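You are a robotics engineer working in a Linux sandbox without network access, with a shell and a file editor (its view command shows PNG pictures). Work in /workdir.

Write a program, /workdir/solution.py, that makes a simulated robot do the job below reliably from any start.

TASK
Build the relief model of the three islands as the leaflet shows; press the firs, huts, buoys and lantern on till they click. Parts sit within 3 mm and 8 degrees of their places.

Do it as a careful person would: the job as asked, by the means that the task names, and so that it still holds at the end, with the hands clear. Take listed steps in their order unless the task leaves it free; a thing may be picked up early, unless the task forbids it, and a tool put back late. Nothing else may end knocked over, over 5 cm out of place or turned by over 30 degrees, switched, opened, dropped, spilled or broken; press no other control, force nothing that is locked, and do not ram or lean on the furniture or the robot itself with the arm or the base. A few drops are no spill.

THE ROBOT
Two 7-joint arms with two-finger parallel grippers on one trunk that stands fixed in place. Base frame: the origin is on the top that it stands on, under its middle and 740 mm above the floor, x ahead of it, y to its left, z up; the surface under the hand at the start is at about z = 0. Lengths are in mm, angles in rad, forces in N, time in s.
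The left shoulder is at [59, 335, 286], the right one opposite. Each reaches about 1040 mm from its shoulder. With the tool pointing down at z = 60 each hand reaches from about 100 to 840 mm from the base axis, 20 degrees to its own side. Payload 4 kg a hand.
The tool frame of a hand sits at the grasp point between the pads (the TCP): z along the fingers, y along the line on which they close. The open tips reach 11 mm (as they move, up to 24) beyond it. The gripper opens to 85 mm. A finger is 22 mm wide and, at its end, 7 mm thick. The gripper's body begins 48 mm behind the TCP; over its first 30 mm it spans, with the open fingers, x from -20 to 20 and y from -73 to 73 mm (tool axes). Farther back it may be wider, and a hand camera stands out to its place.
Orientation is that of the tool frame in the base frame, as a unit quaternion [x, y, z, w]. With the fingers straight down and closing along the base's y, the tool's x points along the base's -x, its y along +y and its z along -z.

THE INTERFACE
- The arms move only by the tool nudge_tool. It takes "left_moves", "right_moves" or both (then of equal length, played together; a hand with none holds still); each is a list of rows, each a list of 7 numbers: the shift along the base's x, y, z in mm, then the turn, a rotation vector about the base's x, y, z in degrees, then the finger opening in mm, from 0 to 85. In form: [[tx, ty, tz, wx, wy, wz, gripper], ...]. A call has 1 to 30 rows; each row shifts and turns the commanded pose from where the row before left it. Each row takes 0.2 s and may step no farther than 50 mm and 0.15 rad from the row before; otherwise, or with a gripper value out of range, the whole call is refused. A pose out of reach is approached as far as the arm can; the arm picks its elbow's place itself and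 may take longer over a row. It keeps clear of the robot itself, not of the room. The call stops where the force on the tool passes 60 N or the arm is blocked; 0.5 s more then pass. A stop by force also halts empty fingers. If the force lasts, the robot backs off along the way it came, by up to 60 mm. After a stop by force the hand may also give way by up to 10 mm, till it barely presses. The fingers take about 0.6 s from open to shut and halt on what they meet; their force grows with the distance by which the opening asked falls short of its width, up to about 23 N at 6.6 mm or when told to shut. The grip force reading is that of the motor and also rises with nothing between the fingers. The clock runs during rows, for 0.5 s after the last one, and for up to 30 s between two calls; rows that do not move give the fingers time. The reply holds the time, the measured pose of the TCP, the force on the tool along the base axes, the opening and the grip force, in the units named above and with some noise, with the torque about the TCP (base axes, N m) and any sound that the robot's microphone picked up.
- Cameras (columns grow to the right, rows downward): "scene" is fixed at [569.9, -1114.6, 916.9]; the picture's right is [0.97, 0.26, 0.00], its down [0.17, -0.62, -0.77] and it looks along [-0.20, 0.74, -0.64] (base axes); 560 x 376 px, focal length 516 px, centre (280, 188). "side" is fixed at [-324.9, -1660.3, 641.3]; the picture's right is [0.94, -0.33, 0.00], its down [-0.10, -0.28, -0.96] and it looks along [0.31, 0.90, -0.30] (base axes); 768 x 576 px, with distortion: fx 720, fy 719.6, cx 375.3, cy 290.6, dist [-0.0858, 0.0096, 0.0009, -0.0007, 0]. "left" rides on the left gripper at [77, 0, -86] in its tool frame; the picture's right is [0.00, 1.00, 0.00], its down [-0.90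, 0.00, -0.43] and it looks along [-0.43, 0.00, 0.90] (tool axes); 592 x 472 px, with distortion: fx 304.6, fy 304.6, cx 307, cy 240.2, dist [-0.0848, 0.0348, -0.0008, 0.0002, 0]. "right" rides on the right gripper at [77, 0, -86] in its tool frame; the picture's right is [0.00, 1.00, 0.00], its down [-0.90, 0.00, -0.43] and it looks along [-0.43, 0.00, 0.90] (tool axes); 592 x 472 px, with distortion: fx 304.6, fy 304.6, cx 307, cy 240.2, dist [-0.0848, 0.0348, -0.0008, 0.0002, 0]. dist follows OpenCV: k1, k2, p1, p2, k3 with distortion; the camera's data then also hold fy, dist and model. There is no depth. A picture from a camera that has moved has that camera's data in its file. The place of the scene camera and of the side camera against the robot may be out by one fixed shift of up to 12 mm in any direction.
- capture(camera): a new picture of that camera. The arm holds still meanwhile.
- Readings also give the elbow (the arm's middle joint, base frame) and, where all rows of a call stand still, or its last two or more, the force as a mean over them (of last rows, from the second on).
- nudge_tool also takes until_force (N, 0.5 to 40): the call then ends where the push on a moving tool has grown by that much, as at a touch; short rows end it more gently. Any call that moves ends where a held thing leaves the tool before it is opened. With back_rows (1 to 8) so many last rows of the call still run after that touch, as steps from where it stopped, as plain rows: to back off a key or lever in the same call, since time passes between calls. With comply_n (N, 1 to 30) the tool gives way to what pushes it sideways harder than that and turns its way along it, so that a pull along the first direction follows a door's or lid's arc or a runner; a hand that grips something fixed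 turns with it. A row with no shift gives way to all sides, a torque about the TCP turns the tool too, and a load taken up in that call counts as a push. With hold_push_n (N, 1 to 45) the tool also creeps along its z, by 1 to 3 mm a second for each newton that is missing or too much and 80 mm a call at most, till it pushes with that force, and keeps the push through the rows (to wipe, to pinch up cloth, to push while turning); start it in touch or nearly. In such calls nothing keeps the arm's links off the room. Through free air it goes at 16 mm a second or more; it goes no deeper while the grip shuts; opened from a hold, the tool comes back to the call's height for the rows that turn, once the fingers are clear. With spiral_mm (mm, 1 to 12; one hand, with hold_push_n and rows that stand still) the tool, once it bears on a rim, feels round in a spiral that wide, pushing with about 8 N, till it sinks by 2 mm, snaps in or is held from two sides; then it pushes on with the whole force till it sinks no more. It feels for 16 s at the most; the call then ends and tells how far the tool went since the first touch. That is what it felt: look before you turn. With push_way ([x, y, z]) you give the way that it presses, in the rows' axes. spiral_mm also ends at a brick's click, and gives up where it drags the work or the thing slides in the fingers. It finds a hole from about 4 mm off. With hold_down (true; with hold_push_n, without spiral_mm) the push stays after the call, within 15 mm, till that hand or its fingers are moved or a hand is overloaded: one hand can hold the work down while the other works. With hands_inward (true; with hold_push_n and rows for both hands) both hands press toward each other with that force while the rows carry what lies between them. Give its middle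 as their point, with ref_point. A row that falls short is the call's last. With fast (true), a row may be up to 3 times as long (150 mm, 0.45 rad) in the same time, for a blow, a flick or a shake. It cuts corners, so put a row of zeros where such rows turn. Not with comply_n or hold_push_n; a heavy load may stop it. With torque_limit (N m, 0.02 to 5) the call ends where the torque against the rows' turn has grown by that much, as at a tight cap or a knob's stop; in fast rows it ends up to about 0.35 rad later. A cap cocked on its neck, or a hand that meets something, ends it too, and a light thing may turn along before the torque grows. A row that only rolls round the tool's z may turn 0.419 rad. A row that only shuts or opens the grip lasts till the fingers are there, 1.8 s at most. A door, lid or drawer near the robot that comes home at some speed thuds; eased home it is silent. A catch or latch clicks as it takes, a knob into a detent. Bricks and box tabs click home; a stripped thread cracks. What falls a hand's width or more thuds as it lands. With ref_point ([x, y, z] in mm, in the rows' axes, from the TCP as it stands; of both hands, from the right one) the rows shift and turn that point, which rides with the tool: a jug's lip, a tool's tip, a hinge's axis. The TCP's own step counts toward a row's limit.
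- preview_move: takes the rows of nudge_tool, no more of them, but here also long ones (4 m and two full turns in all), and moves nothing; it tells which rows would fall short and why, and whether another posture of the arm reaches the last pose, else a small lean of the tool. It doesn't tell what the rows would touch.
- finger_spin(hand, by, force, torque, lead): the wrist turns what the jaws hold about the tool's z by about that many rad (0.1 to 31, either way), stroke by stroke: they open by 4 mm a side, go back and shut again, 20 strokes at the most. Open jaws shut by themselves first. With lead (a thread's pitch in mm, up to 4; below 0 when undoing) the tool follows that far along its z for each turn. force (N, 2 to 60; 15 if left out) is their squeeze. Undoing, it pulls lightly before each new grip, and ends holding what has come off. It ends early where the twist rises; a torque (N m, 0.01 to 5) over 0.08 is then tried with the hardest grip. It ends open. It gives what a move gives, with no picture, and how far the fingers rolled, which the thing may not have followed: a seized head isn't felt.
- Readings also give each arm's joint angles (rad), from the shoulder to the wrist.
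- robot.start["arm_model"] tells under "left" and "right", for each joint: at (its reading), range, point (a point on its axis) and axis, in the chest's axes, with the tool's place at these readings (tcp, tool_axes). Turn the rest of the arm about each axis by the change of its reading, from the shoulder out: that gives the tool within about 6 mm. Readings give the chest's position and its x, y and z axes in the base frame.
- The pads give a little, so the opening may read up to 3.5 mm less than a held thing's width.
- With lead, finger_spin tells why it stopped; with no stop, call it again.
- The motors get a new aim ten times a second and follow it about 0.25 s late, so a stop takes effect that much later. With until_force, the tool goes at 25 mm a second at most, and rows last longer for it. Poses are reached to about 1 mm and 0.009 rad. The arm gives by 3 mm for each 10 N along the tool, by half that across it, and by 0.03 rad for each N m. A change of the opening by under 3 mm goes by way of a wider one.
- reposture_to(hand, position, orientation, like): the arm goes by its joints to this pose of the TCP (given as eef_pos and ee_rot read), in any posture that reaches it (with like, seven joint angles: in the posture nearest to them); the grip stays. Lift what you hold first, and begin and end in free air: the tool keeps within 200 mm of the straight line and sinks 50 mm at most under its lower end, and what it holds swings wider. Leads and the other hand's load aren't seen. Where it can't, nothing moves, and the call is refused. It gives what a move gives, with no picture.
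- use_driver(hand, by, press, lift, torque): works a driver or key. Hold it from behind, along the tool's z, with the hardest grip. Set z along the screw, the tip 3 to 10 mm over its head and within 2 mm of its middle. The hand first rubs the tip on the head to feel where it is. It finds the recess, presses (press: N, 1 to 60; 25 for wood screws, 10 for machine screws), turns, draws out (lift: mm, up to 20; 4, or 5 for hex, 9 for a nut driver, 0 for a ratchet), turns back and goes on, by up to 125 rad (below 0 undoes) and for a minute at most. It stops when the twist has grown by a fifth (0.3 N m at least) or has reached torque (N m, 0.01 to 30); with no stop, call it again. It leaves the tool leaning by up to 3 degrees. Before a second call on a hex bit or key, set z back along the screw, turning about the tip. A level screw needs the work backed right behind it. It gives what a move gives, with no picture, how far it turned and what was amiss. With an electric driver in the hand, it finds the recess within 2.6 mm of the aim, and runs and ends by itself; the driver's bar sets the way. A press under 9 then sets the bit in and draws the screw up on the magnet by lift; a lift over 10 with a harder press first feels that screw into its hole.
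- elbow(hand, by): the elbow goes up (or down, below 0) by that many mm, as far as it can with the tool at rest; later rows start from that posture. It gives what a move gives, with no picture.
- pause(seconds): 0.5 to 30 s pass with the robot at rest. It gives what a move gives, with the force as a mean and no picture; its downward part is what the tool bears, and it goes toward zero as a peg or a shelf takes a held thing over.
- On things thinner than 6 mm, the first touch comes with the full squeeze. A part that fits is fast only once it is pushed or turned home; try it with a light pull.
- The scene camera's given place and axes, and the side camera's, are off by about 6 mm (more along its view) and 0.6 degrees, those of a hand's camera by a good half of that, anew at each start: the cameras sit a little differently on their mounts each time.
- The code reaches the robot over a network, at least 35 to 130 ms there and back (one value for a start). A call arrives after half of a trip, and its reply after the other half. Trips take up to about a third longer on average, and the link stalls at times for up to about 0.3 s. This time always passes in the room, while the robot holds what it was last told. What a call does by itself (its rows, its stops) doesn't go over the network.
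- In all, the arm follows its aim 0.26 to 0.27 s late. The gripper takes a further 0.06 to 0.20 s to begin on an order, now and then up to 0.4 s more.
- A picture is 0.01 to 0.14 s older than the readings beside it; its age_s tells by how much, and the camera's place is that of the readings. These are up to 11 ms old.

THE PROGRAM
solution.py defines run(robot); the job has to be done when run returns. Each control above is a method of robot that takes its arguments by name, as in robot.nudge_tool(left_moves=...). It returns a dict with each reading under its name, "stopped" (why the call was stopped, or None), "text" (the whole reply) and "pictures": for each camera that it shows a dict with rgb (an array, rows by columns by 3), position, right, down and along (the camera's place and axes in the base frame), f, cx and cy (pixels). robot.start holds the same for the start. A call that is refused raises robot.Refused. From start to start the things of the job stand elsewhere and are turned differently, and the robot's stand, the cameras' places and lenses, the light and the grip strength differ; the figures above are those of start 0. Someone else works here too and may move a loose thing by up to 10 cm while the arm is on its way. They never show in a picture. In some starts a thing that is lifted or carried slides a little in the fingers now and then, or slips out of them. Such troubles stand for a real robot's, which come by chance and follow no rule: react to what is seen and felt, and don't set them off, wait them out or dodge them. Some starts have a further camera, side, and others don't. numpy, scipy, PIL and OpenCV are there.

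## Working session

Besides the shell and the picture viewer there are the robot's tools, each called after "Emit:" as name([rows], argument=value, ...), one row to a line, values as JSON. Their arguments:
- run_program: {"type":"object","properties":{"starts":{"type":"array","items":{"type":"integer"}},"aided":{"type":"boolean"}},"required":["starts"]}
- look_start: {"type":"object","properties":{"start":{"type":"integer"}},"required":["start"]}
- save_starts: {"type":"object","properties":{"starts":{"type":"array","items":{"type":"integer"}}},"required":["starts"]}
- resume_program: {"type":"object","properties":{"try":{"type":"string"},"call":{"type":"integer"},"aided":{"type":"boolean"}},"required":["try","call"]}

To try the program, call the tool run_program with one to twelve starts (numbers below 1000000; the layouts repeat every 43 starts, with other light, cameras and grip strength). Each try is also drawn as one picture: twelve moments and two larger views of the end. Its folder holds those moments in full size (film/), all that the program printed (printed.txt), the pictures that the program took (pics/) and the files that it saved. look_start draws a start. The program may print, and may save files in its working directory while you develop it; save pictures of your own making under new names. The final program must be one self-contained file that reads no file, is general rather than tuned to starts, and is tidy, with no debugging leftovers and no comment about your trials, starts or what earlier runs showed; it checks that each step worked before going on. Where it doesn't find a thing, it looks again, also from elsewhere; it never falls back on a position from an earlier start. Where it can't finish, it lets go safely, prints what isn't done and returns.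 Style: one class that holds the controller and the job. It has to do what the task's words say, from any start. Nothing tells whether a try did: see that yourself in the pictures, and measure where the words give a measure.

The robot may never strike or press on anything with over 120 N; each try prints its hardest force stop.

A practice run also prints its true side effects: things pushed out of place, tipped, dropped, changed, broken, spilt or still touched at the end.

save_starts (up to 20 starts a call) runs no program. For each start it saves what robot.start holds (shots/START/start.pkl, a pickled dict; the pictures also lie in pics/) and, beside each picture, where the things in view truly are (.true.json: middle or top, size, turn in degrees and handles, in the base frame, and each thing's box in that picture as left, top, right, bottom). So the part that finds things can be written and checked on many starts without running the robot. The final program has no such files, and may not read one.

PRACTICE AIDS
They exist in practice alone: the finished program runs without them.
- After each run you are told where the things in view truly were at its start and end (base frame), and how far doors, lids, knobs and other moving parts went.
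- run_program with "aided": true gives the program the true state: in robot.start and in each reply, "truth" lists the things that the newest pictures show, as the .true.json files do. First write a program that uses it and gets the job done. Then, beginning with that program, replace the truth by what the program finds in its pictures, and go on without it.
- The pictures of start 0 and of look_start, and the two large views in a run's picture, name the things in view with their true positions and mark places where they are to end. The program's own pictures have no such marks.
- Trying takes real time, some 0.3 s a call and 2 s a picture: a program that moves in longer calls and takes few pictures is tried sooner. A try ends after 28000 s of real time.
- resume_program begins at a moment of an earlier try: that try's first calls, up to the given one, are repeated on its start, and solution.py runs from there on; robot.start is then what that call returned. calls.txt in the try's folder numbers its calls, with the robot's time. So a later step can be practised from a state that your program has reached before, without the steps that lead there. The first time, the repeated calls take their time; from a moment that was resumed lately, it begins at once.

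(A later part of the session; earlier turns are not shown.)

```bash
cd /workdir; cat src/a_head.py src/b_kit.py
```

```text
"""Builds the relief model of the three islands, step by step as the leaflet shows.

Lengths are in mm and poses are 4 x 4 matrices. The functions at the top describe the kit, match
it to pictures and model the arms; the class ReliefBuilder controls the robot and does the job.
"""
from functools import lru_cache
from itertools import islice, product
from types import SimpleNamespace as Record

import cv2
import numpy as np
from scipy import ndimage
from scipy.spatial import ConvexHull, cKDTree
from scipy.spatial.transform import Rotation

UP = np.array([0.0, 0.0, 1.0])


# ---------------------------------------------------------------- poses

def frame(at=(0, 0, 0), yaw=0.0, turn=None):
    """The pose at a point, turned by yaw degrees about z or by the matrix turn."""
    pose = np.eye(4)
    pose[:3, :3] = spin((0, 0, np.radians(yaw))) if turn is None else turn
    pose[:3, 3] = at
    return pose


def spin(vector):
    return Rotation.from_rotvec(vector).as_matrix()


def spin_vector(turn):
    return Rotation.from_matrix(turn).as_rotvec()


def apply(pose, points):
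    return np.asarray(points, float) @ pose[:3, :3].T + pose[:3, 3]


def inverse(pose):
    return frame(-pose[:3, :3].T @ pose[:3, 3], turn=pose[:3, :3].T)


def twist(step):
    """The pose made of a shift (mm) and a rotation vector (degrees)."""
    return frame(step[:3], turn=spin(np.radians(step[3:])))


def shifted(pose, by):
    return frame(pose[:3, 3] + by, turn=pose[:3, :3])


def distance(pose, other):
    return np.linalg.norm(pose[:3, 3] - other[:3, 3])


def angle_between(pose, other):
    return np.degrees(np.linalg.norm(spin_vector(pose[:3, :3] @ other[:3, :3].T)))


def between(pose, goal, step=30.0):
    """Poses on the straight way to the goal, at most step and 6 degrees apart."""
    count = int(max(distance(goal, pose) / step, angle_between(goal, pose) / 6)) + 1
    shift, turn = (goal - pose)[:3, 3], spin_vector(goal[:3, :3] @ pose[:3, :3].T)
    return [frame(pose[:3, 3] + share * shift, turn=spin(share * turn) @ pose[:3, :3])
            for share in np.arange(1, count + 1) / count]


def tilt_of(pose):
    """The angle in degrees between the pose's z and the vertical."""
    return np.degrees(np.arccos(np.clip(pose[2, 2], -1, 1)))


def heading_of(pose):
    return np.degrees(np.arctan2(pose[1, 0], pose[0, 0]))


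def unit(vectors):
    return vectors / np.maximum(np.linalg.norm(vectors, axis=-1, keepdims=True), 1e-9)


def lattice(xs, ys, z):
    """Points at height z, in rows of equal y."""
    x, y = np.meshgrid(xs, ys)
    return np.stack([x, y, np.full(x.shape, float(z))], -1)


# ---------------------------------------------------------------- the kit

# Red, green and blue, in a picture that is balanced on the colour of the table.
COLOURS = {
    'any': (0, 0, 0), 'table': (200, 152, 95), 'sea': (112, 160, 170), 'shoal': (136, 175, 179),
    'surf': (175, 200, 193), 'beach': (230, 208, 165), 'rim': (25, 35, 38),
    'sand': (238, 213, 148), 'meadow': (162, 171, 66), 'forest': (80, 114, 55),
    'hilltop': (152, 103, 64), 'rock': (162, 144, 121), 'fir': (56, 82, 46), 'red': (172, 54, 36),
    'yellow': (200, 155, 40), 'white': (225, 203, 170), 'wood': (215, 165, 108),
    'thatch': (180, 128, 53), 'slate': (80, 71, 61), 'orange': (205, 116, 48),
    'purple': (118, 80, 114),
}
INK = {name: number for number, name in enumerate(COLOURS)}
PALETTE = np.array(list(COLOURS.values()), np.float32)
WARM_SHADE = np.array([0.13, -0.03, -0.2], np.float32)

BOARD_SIZE = (280.0, 190.0)
BOARD_TOP = 18.0
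LAYER_HEIGHT = 11.0
# Islands, buoys and boats on the board: x, y and heading of each; then x and height of its pegs.
SITES = {
    'long': ((-54.76, 44.23, 9.95), ((-18, 53), (18, 53), (64, 31))),
    'round': ((87.25, -13.29, 62.0), ((-12.5, 31), (12.5, 86))),
    'oval': ((-67.15, -50.02, -8.05), ((-20, 31), (20, 31))),
    'yellow buoy': ((117.95, -74.0, 0.0), ((0, 9),)),
    'red buoy': ((36.0, -17.9, 0.0), ((0, 9),)),
    'purple boat': ((101.03, 69.84, 172.0), ((-13, 11), (13, 11))),
    'orange boat': ((25.9, -66.21, 12.0), ((-13, 11), (13, 11))),
}
# The leaflet's order: the part, its site, its x on the site and the number of layers under it.
STEPS = (
    ('long sand', 'long', 0, 0), ('oval sand', 'oval', 0, 0), ('round sand', 'round', 0, 0),
    ('long meadow', 'long', 0, 1), ('oval meadow', 'oval', 0, 1), ('round meadow', 'round', 0, 1),
    ('round rock', 'round', 0, 2), ('long forest', 'long', 0, 2), ('long hilltop', 'long', 0, 3),
    ('tower', 'round', 12.5, 3), ('lantern', 'round', 12.5, 7),
    ('fir', 'long', 64, 2), ('fir', 'long', 18, 4), ('fir', 'long', -18, 4),
    ('hut', 'oval', 20, 2), ('hut', 'oval', -20, 2),
    ('yellow buoy', 'yellow buoy', 0, 0), ('red buoy', 'red buoy', 0, 0),
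    ('purple boat', 'purple boat', 0, 0), ('orange boat', 'orange boat', 0, 0),
)
CLICKING = ('lantern', 'fir', 'hut', 'yellow buoy', 'red buoy')
#OUTLINES
HULL = [(25.5, 0), (19.2, 4.7), (9, 8.9), (-9, 8.9), (-19.5, 7.2), (-19.5, -7.2), (-9, -8.9),
        (9, -8.9), (19.2, -4.7)]
# Turned parts: radius and height of each ring from the foot up, with the colour above that ring.
PROFILES = {
    'tower': ((13, 0, 'white'), (12, 11, 'red'), (11.2, 22, 'white'), (10.3, 33, 'red'),
              (9.5, 44.3, 'wood')),
    'lantern': ((9.3, 0, 'slate'), (9.4, 2, 'yellow'), (9.2, 12, 'slate'), (10.5, 12, 'slate'),
                (10.2, 13, 'slate'), (0.7, 20.8, 'slate')),
    'fir': ((10.5, 0, 'fir'), (10.4, 10.7, 'fir'), (8.2, 18, 'fir'), (8.6, 18, 'fir'),
            (5, 27, 'fir'), (5.4, 27, 'fir'), (0.4, 37.4, 'fir')),
    'hut': ((11.6, 0, 'white'), (11.6, 11.8, 'thatch'), (13, 11.8, 'thatch'), (13.2, 13, 'thatch'),
            (0.9, 26.8, 'thatch')),
    'yellow buoy': ((8.3, 0, 'yellow'), (8.1, 11, 'yellow'), (2.9, 20, 'yellow'),
                    (2.9, 24, 'yellow')),
    'red buoy': ((8.3, 0, 'red'), (8.1, 11, 'red'), (2.9, 20, 'red'), (2.9, 24, 'red')),
}


def circle(radius, x=0.0, corners=20):
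    angles = np.arange(corners) * 2 * np.pi / corners
    return np.c_[x + radius * np.cos(angles), radius * np.sin(angles)]


def rectangle(length, width, x=0.0):
    return np.array([(-1, -1), (1, -1), (1, 1), (-1, 1)]) * (length / 2, width / 2) + (x, 0)


def subdivided(outline, spacing):
    """The same closed outline with no side longer than spacing."""
    outline = np.asarray(outline, float)
    return np.vstack([np.linspace(a, b, int(np.linalg.norm(b - a) // spacing) + 1, endpoint=False)
                      for a, b in zip(outline, np.roll(outline, -1, 0))])


def widened(outline, by):
    outline = np.asarray(outline, float)
    sides = unit(np.roll(outline, -1, 0) - outline)
    along = unit(sides + np.roll(sides, 1, 0))
    return outline + by * np.c_[along[:, 1], -along[:, 0]] / (along * sides).sum(1)[:, None]


def ring(outline, z):
    return np.c_[outline, np.full(len(outline), float(z))]


def loft(rings, colours, foot=None):
    """The faces, as (corners, colour, colour around), of a solid made of stacked rings."""
    faces = [(rings[0][::-1], foot or colours[0], None), (rings[-1], colours[-1], None)]
    for low, high, colour in zip(rings, rings[1:], colours):
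        faces += [(np.array([low[j - 1], low[j], high[j], high[j - 1]]), colour, None)
                  for j in range(len(low))]
    return faces


def prism(outline, low, high, side, top):
    return loft([ring(outline, low), ring(outline, high)], [side, top])


def holes(xs, radius, z, around, downward=False):
    return [(ring(circle(radius, x, 12), z)[::-1 if downward else 1], 'any', around) for x in xs]


def make_shape(pieces, spacing=3.0):
    """Turns lists of faces, later lists drawn over earlier ones, into a shape that can be matched.

    Besides the faces it holds samples of their edges, each with the faces on its two sides.
    """
    faces = [face for piece in pieces for face in piece]
    corners = [face[0] for face in faces]
    normals = unit(np.array([np.cross(c, np.roll(c, -1, 0)).sum(0) for c in corners]))
    sides = {(tuple(a.round(2)), tuple(b.round(2))): number for number, c in enumerate(corners)
             for a, b in zip(c, np.roll(c, -1, 0))}
    samples = []
    for (a, b), face in sides.items():
        other = sides.get((b, a), face)
        inner, outer = faces[face][1], faces[face][2] or faces[other][1]
        sharp = inner != outer or normals[face] @ normals[other] < 0.3
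        crease = sharp and (len(corners[face]), face) >= (len(corners[other]), other)
        a, b = np.array(a), np.array(b)
        count = int(np.linalg.norm(b - a) // spacing) + 1
        samples += [(a + (b - a) * (k + 0.5) / count, unit(b - a), face, other, INK[inner],
                     INK[outer], crease) for k in range(count)]
    names = ('points', 'tangents', 'face', 'other', 'inner', 'outer', 'crease')
    vertices = np.vstack(corners)
    return Record(
        vertices=vertices, starts=np.cumsum([0] + [len(c) for c in corners]), normals=normals,
        centres=np.array([c.mean(0) for c in corners]), inks=[INK[face[1]] for face in faces],
        ranks=np.array([rank for rank, piece in enumerate(pieces) for _ in piece]),
        edges=Record(**dict(zip(names, map(np.array, zip(*samples))))),
        low=vertices.min(0), high=vertices.max(0), middle=(vertices.min(0) + vertices.max(0)) / 2)


def skin(outline, low, high, spacing=4.0):
    """Points on the walls and the top of a prism, as an obstacle."""
    outline = np.asarray(outline, np.float32)
    inside = lattice(*(np.arange(a, b, spacing) for a, b in
                       zip(outline.min(0), outline.max(0))), high).reshape(-1, 3)
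    inside = inside[[cv2.pointPolygonTest(outline, (x, y), False) > 0 for x, y, _ in inside]]
    heights = np.linspace(high, low, int((high - low) // (2 * spacing)) + 2)
    return np.vstack([ring(subdivided(outline, spacing), z) for z in heights] + [inside])


def dots_on(shape, count=240):
    """Points spread evenly over the shape's faces, with the normal and the colour at each."""
    fans = [(face, shape.centres[face], a, b) for face, ink in enumerate(shape.inks) if ink
            for corners in [shape.vertices[shape.starts[face]:shape.starts[face + 1]]]
            for a, b in zip(corners, np.roll(corners, -1, 0))]
    faces, centres, firsts, seconds = map(np.array, zip(*fans))
    areas = np.cumsum(np.linalg.norm(np.cross(firsts - centres, seconds - centres), axis=1))
    numbers = np.arange(count) + 0.5
    chosen = np.searchsorted(areas, numbers / count * areas[-1])
    out, across = np.sqrt(numbers * 0.618 % 1)[:, None], (numbers * 0.755 % 1)[:, None]
    rim = across * firsts[chosen] + (1 - across) * seconds[chosen]
    return Record(points=out * rim + (1 - out) * centres[chosen],
                  normals=shape.normals[faces[chosen]], inks=np.array(shape.inks)[faces[chosen]])


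def site_pose(site, x=0.0, z=0.0):
    """The pose on the board of a point of a site, z above the board's top."""
    across, along, heading = SITES[site][0]
    return frame((across, along, BOARD_TOP + z), heading) @ frame((x, 0, 0))


def make_step(kind, site, x, layers):
    """A step: its part's seat on the board, and the x and height of the pegs as seen from there."""
    height = layers * LAYER_HEIGHT
    pegs = [(at - x, top - height) for at, top in SITES[site][1]
            if top > height and (kind not in PROFILES or at == x)]
    return Record(kind=kind, site=site, seat=site_pose(site, x, height), pegs=pegs,
                  entry=max(top for _, top in pegs), clicks=kind in CLICKING, done=False,
                  stuck=False, misses=0)


def make_part(kind):
    """The shape of a part, with its key colour, its outline and its skin."""
    if kind in PROFILES:
        profile = PROFILES[kind]
        rings = [ring(circle(radius), z) for radius, z, _ in profile]
        pieces = [loft(rings, [colour for _, _, colour in profile], foot='wood'),
                  holes([0], 3.5, 0, 'wood', downward=True)]
        if kind == 'tower':
            pieces.append(holes([0], 3.7, profile[-1][1], 'wood'))
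        key = {'tower': 'red', 'lantern': 'slate'}.get(kind, profile[-1][2])
        outline = circle(max(row[0] for row in profile))
        points = np.vstack(rings + [(low + high) / 2 for low, high in zip(rings, rings[1:])])
    elif kind in OUTLINES:
        site, key = kind.split()
        outline = np.array(OUTLINES[kind])
        xs = [x for x, _ in SITES[site][1] if x < outline[:, 0].max()]
        pieces = [prism(outline, 0, LAYER_HEIGHT, key, key),
                  holes(xs, 3.6, LAYER_HEIGHT, key) + holes(xs, 3.6, 0, key, downward=True)]
        points = skin(outline, 0, LAYER_HEIGHT)
    else:
        key, outline = kind.split()[0], np.array(HULL, float)
        cabin = rectangle(12.1, 10.7, -0.2)
        pieces = [prism(outline, 0, 12, key, key),
                  holes([-13, 13], 2.5, 12, key) + holes([-13, 13], 2.5, 0, key, downward=True),
                  prism(cabin, 12, 20, 'white', 'white')]
        points = np.vstack([skin(outline, 0, 12), skin(cabin, 12, 20)])
    shape = make_shape(pieces)
    shape.kind, shape.key, shape.turned = kind, key, kind in PROFILES
    shape.outline, shape.skin, shape.dots = outline, points, dots_on(shape)
    shape.size = np.linalg.norm(shape.high - shape.low)
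    return shape


def make_board():
    """The shapes of the printed board and of its pegs."""
    outline = subdivided(rectangle(*BOARD_SIZE), 30)
    pieces = [prism(outline, 0, BOARD_TOP, 'rim', 'sea'), [], []]
    pegs, points = [], []
    for site, (_, site_pegs) in SITES.items():
        place = site_pose(site)
        if site + ' sand' in OUTLINES:
            coast = OUTLINES[site + ' sand']
            pieces[1].append((apply(place, ring(widened(coast, 5.7), 0)), 'surf', 'shoal'))
            pieces[2].append((apply(place, ring(widened(coast, -0.6), 0)), 'beach', 'surf'))
        elif site in PROFILES:
            pieces[2].append((apply(place, ring(circle(8.6), 0)), site.split()[0], 'sea'))
        for x, height in site_pegs:
            around = apply(place, ring(circle(3.2, x, 6), 0))[:, :2]
            pegs.append(prism(around, BOARD_TOP, BOARD_TOP + height, 'wood', 'wood'))
            points.append(skin(around, BOARD_TOP, BOARD_TOP + height))
    board, pegs = make_shape(pieces, 5.0), make_shape(pegs, 100.0)
    board.skin, pegs.skin = skin(outline, 0, BOARD_TOP), np.vstack(points)
    return board, pegs
```

```bash
cd /workdir; cat src/c_vision.py src/d_find.py
```

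```text
# ---------------------------------------------------------------- pictures

def table_gain(rgb):
    """The gains that give the table its usual colour, or None where too little of it shows."""
    logs = np.log(np.asarray(rgb, float)[::4, ::4].reshape(-1, 3) + 1)
    hues = logs - logs[:, [1]]
    table = PALETTE[INK['table']]
    centre = np.log(table / table[1])
    for width in (2.0, 1.4, 1.0, 1.0):
        near = (np.abs(hues - centre) < np.array([0.05, 1, 0.09]) * width).all(1)
        near &= logs[:, 0] > 4.5
        if near.mean() < 0.03:
            return None
        centre = np.median(hues[near], 0)
    return table / np.exp(np.percentile(logs[near, 1], 70) + centre)


def make_view(picture, gain):
    """A picture with its colours balanced by the gains, and its camera."""
    image = (picture['rgb'] * gain).astype(np.float32)
    axes = np.array([picture['right'], picture['down'], picture['along']]).T
    return Record(image=image, hidden=np.zeros(image.shape[:2], np.uint8),
                  pose=frame(picture['position'], turn=Rotation.from_matrix(axes).as_matrix()),
                  focal=np.array([picture['f'], picture.get('fy', picture['f'])]),
                  centre=np.array([picture['cx'], picture['cy']]),
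                  lens=np.array(picture.get('dist', np.zeros(5)), float))


def distort(view, x, y):
    k1, k2, p1, p2, k3 = view.lens
    r = x * x + y * y
    gain = 1 + r * (k1 + r * (k2 + r * k3))
    return (x * gain + 2 * p1 * x * y + p2 * (r + 2 * x * x),
            y * gain + p1 * (r + 2 * y * y) + 2 * p2 * x * y)


def project(view, points, camera=None):
    """The pixels of points of the base frame."""
    camera = view.pose if camera is None else camera
    local = (points - camera[:3, 3]) @ camera[:3, :3]
    flat = local[..., :2] / np.maximum(local[..., 2:], 1e-3)
    flat = flat / np.maximum(np.linalg.norm(flat, axis=-1, keepdims=True) / 2, 1)
    return np.stack(distort(view, flat[..., 0], flat[..., 1]), -1) * view.focal + view.centre


def cast(view, pixels, z):
    """The points at height z that are seen at the pixels; NaN where there is none."""
    seen = (np.asarray(pixels, float) - view.centre) / view.focal
    flat = seen.copy()
    for _ in range(8):
        flat += seen - np.stack(distort(view, flat[..., 0], flat[..., 1]), -1)
    rays = np.insert(flat, 2, 1, axis=-1) @ view.pose[:3, :3].T
    drop = np.where(rays[..., 2:] < -0.05, rays[..., 2:], np.nan)
    return view.pose[:3, 3] + rays * (z - view.pose[2, 3]) / drop


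def sample(image, pixels, how=cv2.INTER_LINEAR, beyond=0):
    """The image's values at an array of pixels with rows and columns."""
    return cv2.remap(image, np.asarray(pixels, np.float32), None, how, borderValue=(beyond,) * 4)


def is_hidden(mask, pixels):
    return sample(mask, pixels[None], cv2.INTER_NEAREST, 1)[0] > 0


def mismatch(rgb, colour, darkest=0.15):
    """How far colours are from a colour in any shade, in units of their usual scatter.

    Shade may be neutral, or warm where the light comes off the table.
    """
    shade = (rgb * colour).sum(-1) / np.maximum((colour * colour).sum(-1), 1)
    expected = colour * np.clip(shade, darkest, 1.3)[..., None]
    warmer = expected * WARM_SHADE * np.clip(2.2 * (1 - shade), 0, 1)[..., None]
    along = ((rgb - expected) * warmer).sum(-1) / np.maximum((warmer * warmer).sum(-1), 1e-3)
    expected = expected + warmer * np.clip(along, 0, 1)[..., None]
    purity = 1 - colour.min(-1) / np.maximum(colour.max(-1), 1)
    scatter = 4 + np.linalg.norm(expected, axis=-1) * (0.02 + 0.05 * purity ** 2)
    return np.linalg.norm(rgb - expected, axis=-1) / scatter


def likeness(rgb, inks):
    return np.where(inks == INK['any'], 1, 1 / (1 + (mismatch(rgb, PALETTE[inks]) / 2) ** 4))


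def facing(view, shape, pose):
    eye = apply(inverse(pose), view.pose[:3, 3])
    return ((eye - shape.centres) * shape.normals).sum(1) > 0, eye


def paint(view, shape, pose, canvas):
    """Draws the shape with the numbers of its colours, plus one."""
    front, eye = facing(view, shape, pose)
    pixels = np.round(project(view, apply(pose, shape.vertices)) * 8).astype(np.int32)
    is_cap = np.diff(shape.starts) > 4
    order = np.lexsort((-np.linalg.norm(shape.centres - eye, axis=1), is_cap, shape.ranks))
    for face in order[front[order]]:
        cv2.fillPoly(canvas, [pixels[shape.starts[face]:shape.starts[face + 1]]],
                     shape.inks[face] + 1, shift=3)
    return canvas


def painted(view, things):
    """A picture of the (shape, pose) pairs, each drawn over the ones before it."""
    canvas = np.zeros_like(view.hidden)
    for shape, pose in things:
        paint(view, shape, pose, canvas)
    return canvas


def covered(view, things):
    """The same view, in which the (shape, pose) pairs count as hidden."""
    hidden = view.hidden | cv2.dilate(painted(view, things), np.ones((7, 7), np.uint8))
    return Record(**{**vars(view), 'hidden': hidden})


def visible_edges(view, shape, pose, creases):
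    """The edge samples that the camera should see, with their pixels and outward normals."""
    edges = shape.edges
    front, _ = facing(view, shape, pose)
    rim = front[edges.face] & ~front[edges.other]
    crease = front[edges.face] & front[edges.other] & edges.crease
    chosen = np.flatnonzero(rim | (crease & (creases | (edges.inner != edges.outer))))
    points = edges.points[chosen]
    pixels = project(view, apply(pose, points))
    along = unit(project(view, apply(pose, points + 0.1 * edges.tangents[chosen])) - pixels)
    normals = np.c_[-along[:, 1], along[:, 0]]
    drawn, hidden = painted(view, [(shape, pose)]), view.hidden
    within, without = (sample(drawn, (pixels + side * normals)[None], cv2.INTER_NEAREST)[0]
                       for side in (-1.3, 1.8))
    inner = edges.inner[chosen]
    outer = np.where(rim[chosen], np.maximum(without.astype(int) - 1, 0), edges.outer[chosen])
    printed = (edges.face == edges.other)[chosen]
    keep = (within == inner + 1) & np.where(rim[chosen], outer != inner,
                                            printed | (without == outer + 1))
    count = (keep | is_hidden(np.zeros_like(hidden), pixels)).sum()
    keep &= ~is_hidden(hidden, pixels - 2 * normals) & ~is_hidden(hidden, pixels + 2 * normals)
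    return Record(view=view, points=points[keep], pixels=pixels[keep], normals=normals[keep],
                  inner=inner[keep], outer=outer[keep], drawn=drawn,
                  share=keep.sum() / max(count, 1))


def trace_edges(edges, reach):
    """Looks along each edge's normal for the step in colour; adds where it is and how clear."""
    steps = np.arange(-reach - 2.5, reach + 2.6, 0.5)
    rgb = sample(edges.view.image, edges.pixels[:, None] + edges.normals[:, None] * steps[:, None],
                 cv2.INTER_CUBIC)
    change = np.linalg.norm(rgb[:, 4:] - rgb[:, :-4], axis=2)[:, 2:-2]
    light = np.linalg.norm(rgb, axis=2)
    contrast = change / (np.maximum(light[:, 6:-2], light[:, 2:-6]) + 40)
    inner, outer = edges.inner[:, None], edges.outer[:, None]
    own = likeness(rgb, inner)
    beyond = np.where(outer == INK['any'], 1 - 0.5 * own[:, 8:], likeness(rgb[:, 8:], outer))
    clear = contrast ** 2 / (contrast ** 2 + 0.01) * (0.15 + 0.85 * own[:, :-8] * beyond)
    peak = (change[:, 1:-1] >= change[:, :-2]) & (change[:, 1:-1] >= change[:, 2:])
    clear = clear[:, 1:-1] * peak
    best = np.argmax(clear * np.exp(-0.5 * (steps[5:-5] / reach) ** 2), axis=1)
    rows = np.arange(len(best))
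    before, at, after = (change[rows, best + k] for k in range(3))
    fine = 0.25 * (after - before) / np.maximum(2 * at - before - after, 1e-3)
    offsets = steps[5:-5][best] + np.clip(fine, -0.25, 0.25)
    edges.found = edges.pixels + edges.normals * offsets[:, None]
    edges.weights = np.minimum(clear[rows, best] / 0.25, 1)
    return edges


def edge_errors(edges, pose, camera=None):
    seen = project(edges.view, apply(pose, edges.points), camera)
    return ((seen - edges.found) * edges.normals).sum(1)


def settle(errors, weights, start, spread, scale):
    """One robust Gauss-Newton step on errors(x) in pixels, with x expected within spread of 0."""
    base = errors(start)
    slope = np.array([errors(start + 0.01 * axis) - base for axis in np.eye(len(start))]).T / 0.01
    step = np.zeros(len(start))
    for width in (3 * scale, 2 * scale, scale, scale):
        trust = weights / (1 + ((base + slope @ step) / width) ** 2) ** 2 / max(scale, 0.7) ** 2
        step = -np.linalg.solve(slope.T * trust @ slope + np.diag(1 / spread ** 2),
                                slope.T * trust @ base + start / spread ** 2)
    return start + step


def fill_of(edges):
    """How well the picture has the colours that the shape should show between its edges."""
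    drawn, view = edges.drawn, edges.view
    core = (cv2.erode(drawn, None) == cv2.dilate(drawn, None)) & (drawn > 1) & (view.hidden == 0)
    every = 1 + core.sum() // 3000
    return likeness(view.image[core][::every], drawn[core][::every] - 1).mean() if core.any() else 0


def fit(views, shape, pose, spread, reaches=(6, 4, 2.5, 2), axes=np.eye(3)):
    """Moves the shape from the pose onto its edges in the views and rates the match.

    spread gives the expected errors of the pose along and about the axes, in mm and degrees.
    """
    def posed(x):
        return pivot @ twist(x) @ inverse(pivot) @ pose

    def errors(x):
        moved = posed(x)
        return np.concatenate([edge_errors(edges, moved) for edges in seen])

    pivot = frame(apply(pose, shape.middle), turn=axes)
    step, spread = np.zeros(6), np.array(spread, float)
    for reach in reaches:
        seen = [visible_edges(view, shape, posed(step), reach < 3) for view in views]
        seen = [trace_edges(edges, reach) for edges in seen if len(edges.points) >= 8]
        if not seen:
            return Record(shape=shape, pose=pose, middle=pivot[:3, 3], score=0.0, share=0.0)
        weights = np.concatenate([edges.weights for edges in seen])
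        step = settle(errors, weights, step, spread, reach / 3)
    close = (weights / (1 + (errors(step) / 0.9) ** 4)).mean()
    return Record(shape=shape, pose=posed(step), middle=apply(posed(step), shape.middle),
                  score=close * np.mean([fill_of(edges) for edges in seen]), edges=seen[0],
                  share=sum(edges.share for edges in seen) / len(views))


def best_of(matches):
    return max(matches, key=lambda match: match.score)


def solve_mount(sightings, board, mount):
    """Fits the board's pose and the camera's pose on the tool to the board's edges in some views.

    Returns both poses and the median error, in pixels, of the worst view.
    """
    def poses(x):
        return board @ frame((x[0], x[1], 0), x[2]), mount @ twist(x[3:])

    def errors(x):
        pose, camera = poses(x)
        return [edge_errors(edges, pose, edges.view.tool @ camera) for edges in sightings]

    weights = np.concatenate([edges.weights for edges in sightings])
    x, spread = np.zeros(9), np.array([20, 20, 5, 3, 3, 3, 0.5, 0.5, 0.5])
    for scale in (10, 4, 1.5, 0.7, 0.7):
        x = settle(lambda x: np.concatenate(errors(x)), weights, x, spread, scale)
    return (*poses(x), max(np.median(np.abs(error)) for error in errors(x)))

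# ---------------------------------------------------------------- finding things

# The least and greatest log(red / green), log(blue / green) and log brightness of key colours.
KEY_RANGES = {
    'table': ((0.19, -0.58, 4.0), (0.33, -0.32, 6.0)),
    'sea': ((-0.8, -0.08, 4.0), (-0.18, 0.3, 6.0)),
    'sand': ((-0.08, -0.52, 4.8), (0.19, -0.25, 6.0)),
    'meadow': ((-0.14, -1.25, 4.2), (0.07, -0.68, 5.3)),
    'forest': ((-0.55, -0.95, 3.9), (-0.15, -0.48, 4.9)),
    'hilltop': ((0.335, -0.62, 4.1), (0.48, -0.34, 4.95)),
    'rock': ((0.04, -0.29, 4.35), (0.21, -0.07, 5.2)),
    'fir': ((-0.55, -0.9, 3.0), (0.03, -0.38, 4.5)),
    'red': ((0.68, -0.8, 3.3), (1.5, -0.15, 5.0)),
    'yellow': ((0.14, -1.8, 3.8), (0.39, -0.92, 5.2)),
    'thatch': ((0.24, -1.05, 4.2), (0.41, -0.62, 5.1)),
    'slate': ((0.02, -0.3, 3.4), (0.23, 0.0, 4.6)),
    'orange': ((0.47, -1.6, 3.7), (0.82, -0.58, 5.1)),
    'purple': ((0.22, 0.05, 3.5), (0.62, 0.65, 5.1)),
}
BROKEN_KEYS = ('red', 'orange', 'purple')
SIGHT = 680.0


def colour_mask(view, key):
    if not hasattr(view, 'hues'):
        red, green, blue = cv2.split(np.log(cv2.GaussianBlur(view.image, (0, 0), 0.7) + 6))
        view.hues = cv2.merge([red - green, blue - green, (red + green + blue) / 3])
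    return (cv2.inRange(view.hues, *KEY_RANGES[key]) > 0) & (view.hidden == 0)


def patches(mask, least, gap=1):
    """The pixels of each patch that is least pixels thick; those within the gap count as one."""
    mask = cv2.morphologyEx(mask.view(np.uint8), cv2.MORPH_OPEN, np.ones(least))
    labels = ndimage.label(cv2.dilate(mask, np.ones((gap, gap))))[0] * mask
    for number, box in enumerate(ndimage.find_objects(labels), 1):
        rows, columns = np.nonzero(labels[box] == number)
        if len(rows) >= 10:
            yield np.c_[columns + box[1].start, rows + box[0].start]


def blobs(view, key):
    """The patches of a key colour; where bands or a cabin cut it, the groups of patches."""
    if key in BROKEN_KEYS:
        return patches(colour_mask(view, key), (2, 1), int(4500 / view.pose[2, 3]) | 1)
    return patches(colour_mask(view, key), (3, 3))


def long_axis(points):
    """The heading in degrees along which the points spread most."""
    _, vectors = np.linalg.eigh(np.cov(points[:, :2].T))
    return np.degrees(np.arctan2(vectors[1, 1], vectors[0, 1]))


def pose_on_blob(view, shape, blob, yaw):
    """The upright pose, turned by yaw, whose key colour covers the blob; None if sizes differ."""
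    seen = cast(view, blob.mean(0), shape.middle[2])
    pose = frame(seen, yaw) @ frame(-shape.middle)
    for _ in range(3):
        drawn = (painted(view, [(shape, pose)]) == INK[shape.key] + 1) & (view.hidden == 0)
        if not 0.4 < drawn.sum() / len(blob) < 6.7:
            return None
        error = seen - cast(view, cv2.findNonZero(drawn.view(np.uint8)).mean(0)[0], shape.middle[2])
        if not np.isfinite(error).all():
            return None
        pose = shifted(pose, error)
        if np.linalg.norm(error) < 3:
            break
    return pose


def fit_resting(view, shape, pose):
    """Fits a part whose height and tilt are known."""
    reach = np.clip(1700 / distance(pose, view.pose), 4, 12)
    spread = (6, 6, 0.01, 0.01, 0.01, 0.01 if shape.turned and pose[2, 2] > 0.99 else 12)
    match = fit([view], shape, pose, spread, (reach, 0.6 * reach, 2.5, 2))
    if 0.2 < match.score < 0.7 and distance(match.pose, pose) > 2:
        match = fit([view], shape, match.pose, spread, (reach, 0.6 * reach, 2.5, 2))
    return match


def match_blob(view, shape, blob):
    """The matches of the shape, upright on the table, to a blob of its key colour."""
    points = cast(view, blob[::1 + len(blob) // 200], shape.middle[2])
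    if np.isfinite(points).all() and 0.12 < np.ptp(points, axis=0).max() / shape.size < 1.6:
        for turn in [0] if shape.turned else [0, 180]:
            pose = pose_on_blob(view, shape, blob, long_axis(points) + turn)
            if pose is not None:
                yield fit_resting(view, shape, pose)


def table_around(view, match):
    """The share of a match's surroundings that looks like the table."""
    inside = (match.edges.drawn > 0).view(np.uint8)
    around = cv2.dilate(inside, np.ones((15, 15))) > cv2.dilate(inside, np.ones((5, 5)))
    around &= view.hidden == 0
    return colour_mask(view, 'table')[around].mean() if around.any() else 0.0


def in_sight(view, shape, pose):
    pixels = project(view, apply(pose, shape.skin))
    return distance(pose, view.pose) < SIGHT and is_hidden(view.hidden, pixels).mean() < 0.45


def is_gone(view, shape, pose):
    """Whether the view shows nothing of the part's colour where it was."""
    if distance(pose, view.pose) > 0.7 * SIGHT or not in_sight(view, shape, pose):
        return False
    drawn = (painted(view, [(shape, pose)]) > 0) & (view.hidden == 0)
    return colour_mask(view, shape.key)[drawn].mean() < 0.03


def find_board(view, board):
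    """The pose at which the board's blue best covers the blue in the view, and how well."""
    cell = 6.0
    grid = lattice(np.arange(-100, 760, cell), np.arange(-1250, 850, cell), BOARD_TOP)
    pixels = project(view, grid)
    seen = sample(view.hidden, pixels, cv2.INTER_NEAREST, 1) == 0
    blue = seen * (sample(colour_mask(view, 'sea').astype(np.float32), pixels) * 2 - 1)
    above = Record(pose=frame((0, 0, 1e5), turn=DOWNWARD @ spin((0, 0, np.pi))), lens=np.zeros(5),
                   focal=np.full(2, 1e5 / cell), centre=np.full(2, 32.0))
    best = (-1.0, None)
    for yaw in range(0, 360, 5):
        drawn = paint(above, board, frame(yaw=yaw), np.zeros((65, 65), np.uint8))[::-1]
        water = (drawn == INK['sea'] + 1).astype(np.float32)
        land = np.where(drawn, drawn == INK['beach'] + 1, cv2.dilate(drawn, np.ones((7, 7))) > 0)
        pattern = (water / water.sum() - land / land.sum()).astype(np.float32) / 2
        _, score, _, (x, y) = cv2.minMaxLoc(cv2.matchTemplate(blue, pattern, cv2.TM_CCORR))
        if score > best[0]:
            best = (score, frame(grid[y + 32, x + 32] * (1, 1, 0), yaw))
    return best


def detect(view, shapes, explained):
    """All matches of the shapes, upright on the table, to patches that are not yet explained."""
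    table = cv2.blur(colour_mask(view, 'table').astype(np.float32), (25, 25))
    for key in sorted({shape.key for shape in shapes}):
        for blob in blobs(view, key):
            spot = cast(view, blob.mean(0), LAYER_HEIGHT)
            pixels = blob[:, 1], blob[:, 0]
            if (np.linalg.norm(spot - view.pose[:3, 3]) < SIGHT and table[pixels].max() > 0.25
                    and (explained[pixels] > 0).mean() < 0.7):
                for shape in shapes:
                    if shape.key == key:
                        yield from match_blob(view, shape, blob)


def expected_in(view, things):
    """How well the colour of each pixel is accounted for by the table and the things on it."""
    canvas, expected = painted(view, things), np.zeros(view.hidden.shape, np.float32)
    canvas[canvas == 0] = INK['table'] + 1
    for ink in np.unique(canvas) - 1:
        near = cv2.dilate((canvas == ink + 1).view(np.uint8), np.ones((5, 5))) > 0
        expected[near] = np.maximum(expected[near], likeness(view.image[near], ink))
    return expected


def strays(view, shape, things):
    """The places where the view shows the shape's colours although none of the things has them.

    Each comes with the area that shows, as a share of what the whole part would cover.
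    """
    own = np.max([likeness(view.image, ink) for ink in set(shape.dots.inks)], axis=0)
    amiss = ((own > 0.5) | colour_mask(view, shape.key)) & (expected_in(view, things) < 0.5)
    for blob in patches(amiss & (view.hidden == 0), (3, 3), 7):
        spot = cast(view, blob.mean(0), BOARD_TOP)
        reach = np.linalg.norm(spot - view.pose[:3, 3])
        share = 5 * len(blob) * (reach / view.focal[0] / shape.size) ** 2
        if reach < SIGHT and 0.06 < share < 5:
            yield spot, share


def guess_poses(views, shape, things, spot, support, count=10):
    """Poses near the spot, turned any way, in which the shape covers colours that are amiss.

    Its lowest point lies between the table and the height support. Many random poses are rated,
    and the best of them are improved by ever smaller random steps.
    """
    def rate(turns, places):
        matrices = turns.as_matrix().astype(np.float32).transpose(0, 2, 1)
        points = (dots.points - shape.middle).astype(np.float32) @ matrices
        resting = -points[..., 2].min(1)
        places[:, 2] = np.clip(places[:, 2], resting, resting + support)
        points += places[:, None]
        total = 0
        for view, maps in zip(views, evidence):
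            pixels = project(view, points)
            toward = unit(view.pose[:3, 3] - places)
            area = np.maximum(turns.inv().apply(toward) @ dots.normals.T, 0)
            for ink, image in maps.items():
                own = dots.inks == ink
                total = total + (sample(image, pixels[:, own]) * area[:, own]).sum(1)
        return total

    dots, evidence = shape.dots, []
    for view in views:
        expected = np.maximum(expected_in(view, things), 0.3)
        evidence.append({ink: ((likeness(view.image, ink) - expected) * (view.hidden == 0))
                         .astype(np.float32) for ink in set(dots.inks)})
    random = np.random.default_rng(0)
    turns = Rotation.from_quat(random.normal(size=(8000, 4)))
    places = spot + random.normal(size=(8000, 3)) * (10 + shape.size / 8)
    places[:, 2] = random.uniform(0, 75, 8000)
    kept = np.argsort(-rate(turns, places))[:80]
    for stride in np.geomspace(0.5, 0.04, 16):
        parents = np.repeat(kept, 12)
        steps = stride * random.normal(size=(len(parents), 6))
        steps[::12] = 0
        turns = Rotation.from_rotvec(steps[:, 3:]) * turns[parents]
        places = places[parents] + steps[:, :3] * shape.size / 4
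        scores = rate(turns, places)
        kept = np.arange(0, len(parents), 12) + scores.reshape(-1, 12).argmax(1)
    poses = []
    for number in kept[np.argsort(-scores[kept])]:
        pose = frame(places[number], turn=turns[number].as_matrix()) @ frame(-shape.middle)
        axes = [2] if shape.turned else [0, 2]
        if all(distance(pose, other) > 10 or np.abs(pose - other)[:3, axes].max() > 0.25
               for other in poses):
            poses.append(pose)
    return poses[:count]


def locate(views, shape, things, spot):
    """The best match of a part that lies near the spot in any way, on the table or the things."""
    def rested(pose, reaches):
        match = fit(views, shape, pose, (5, 5, 5, 15, 15, 15), reaches)
        foot = apply(match.pose, shape.vertices)[:, 2].min()
        match.score -= 0.02 * np.clip(max(foot - support, -foot) - 2, 0, 8)
        return match

    points = np.vstack([apply(pose, thing.skin) for thing, pose in things])
    near = np.linalg.norm((points - spot)[:, :2], axis=1) < shape.size / 2 + 15
    support = points[near, 2].max(initial=0)
    poses = guess_poses(views, shape, things, spot, support)
    poses += [pose @ frame(shape.middle, turn=spin(np.pi * axis)) @ frame(-shape.middle)
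              for pose in poses[:2] for axis in np.eye(3)]
    matches = sorted((rested(pose, (8, 5, 3, 2)) for pose in poses), key=lambda match: -match.score)
    return best_of(rested(match.pose, (5, 3, 2, 2)) for match in matches[:4])
```

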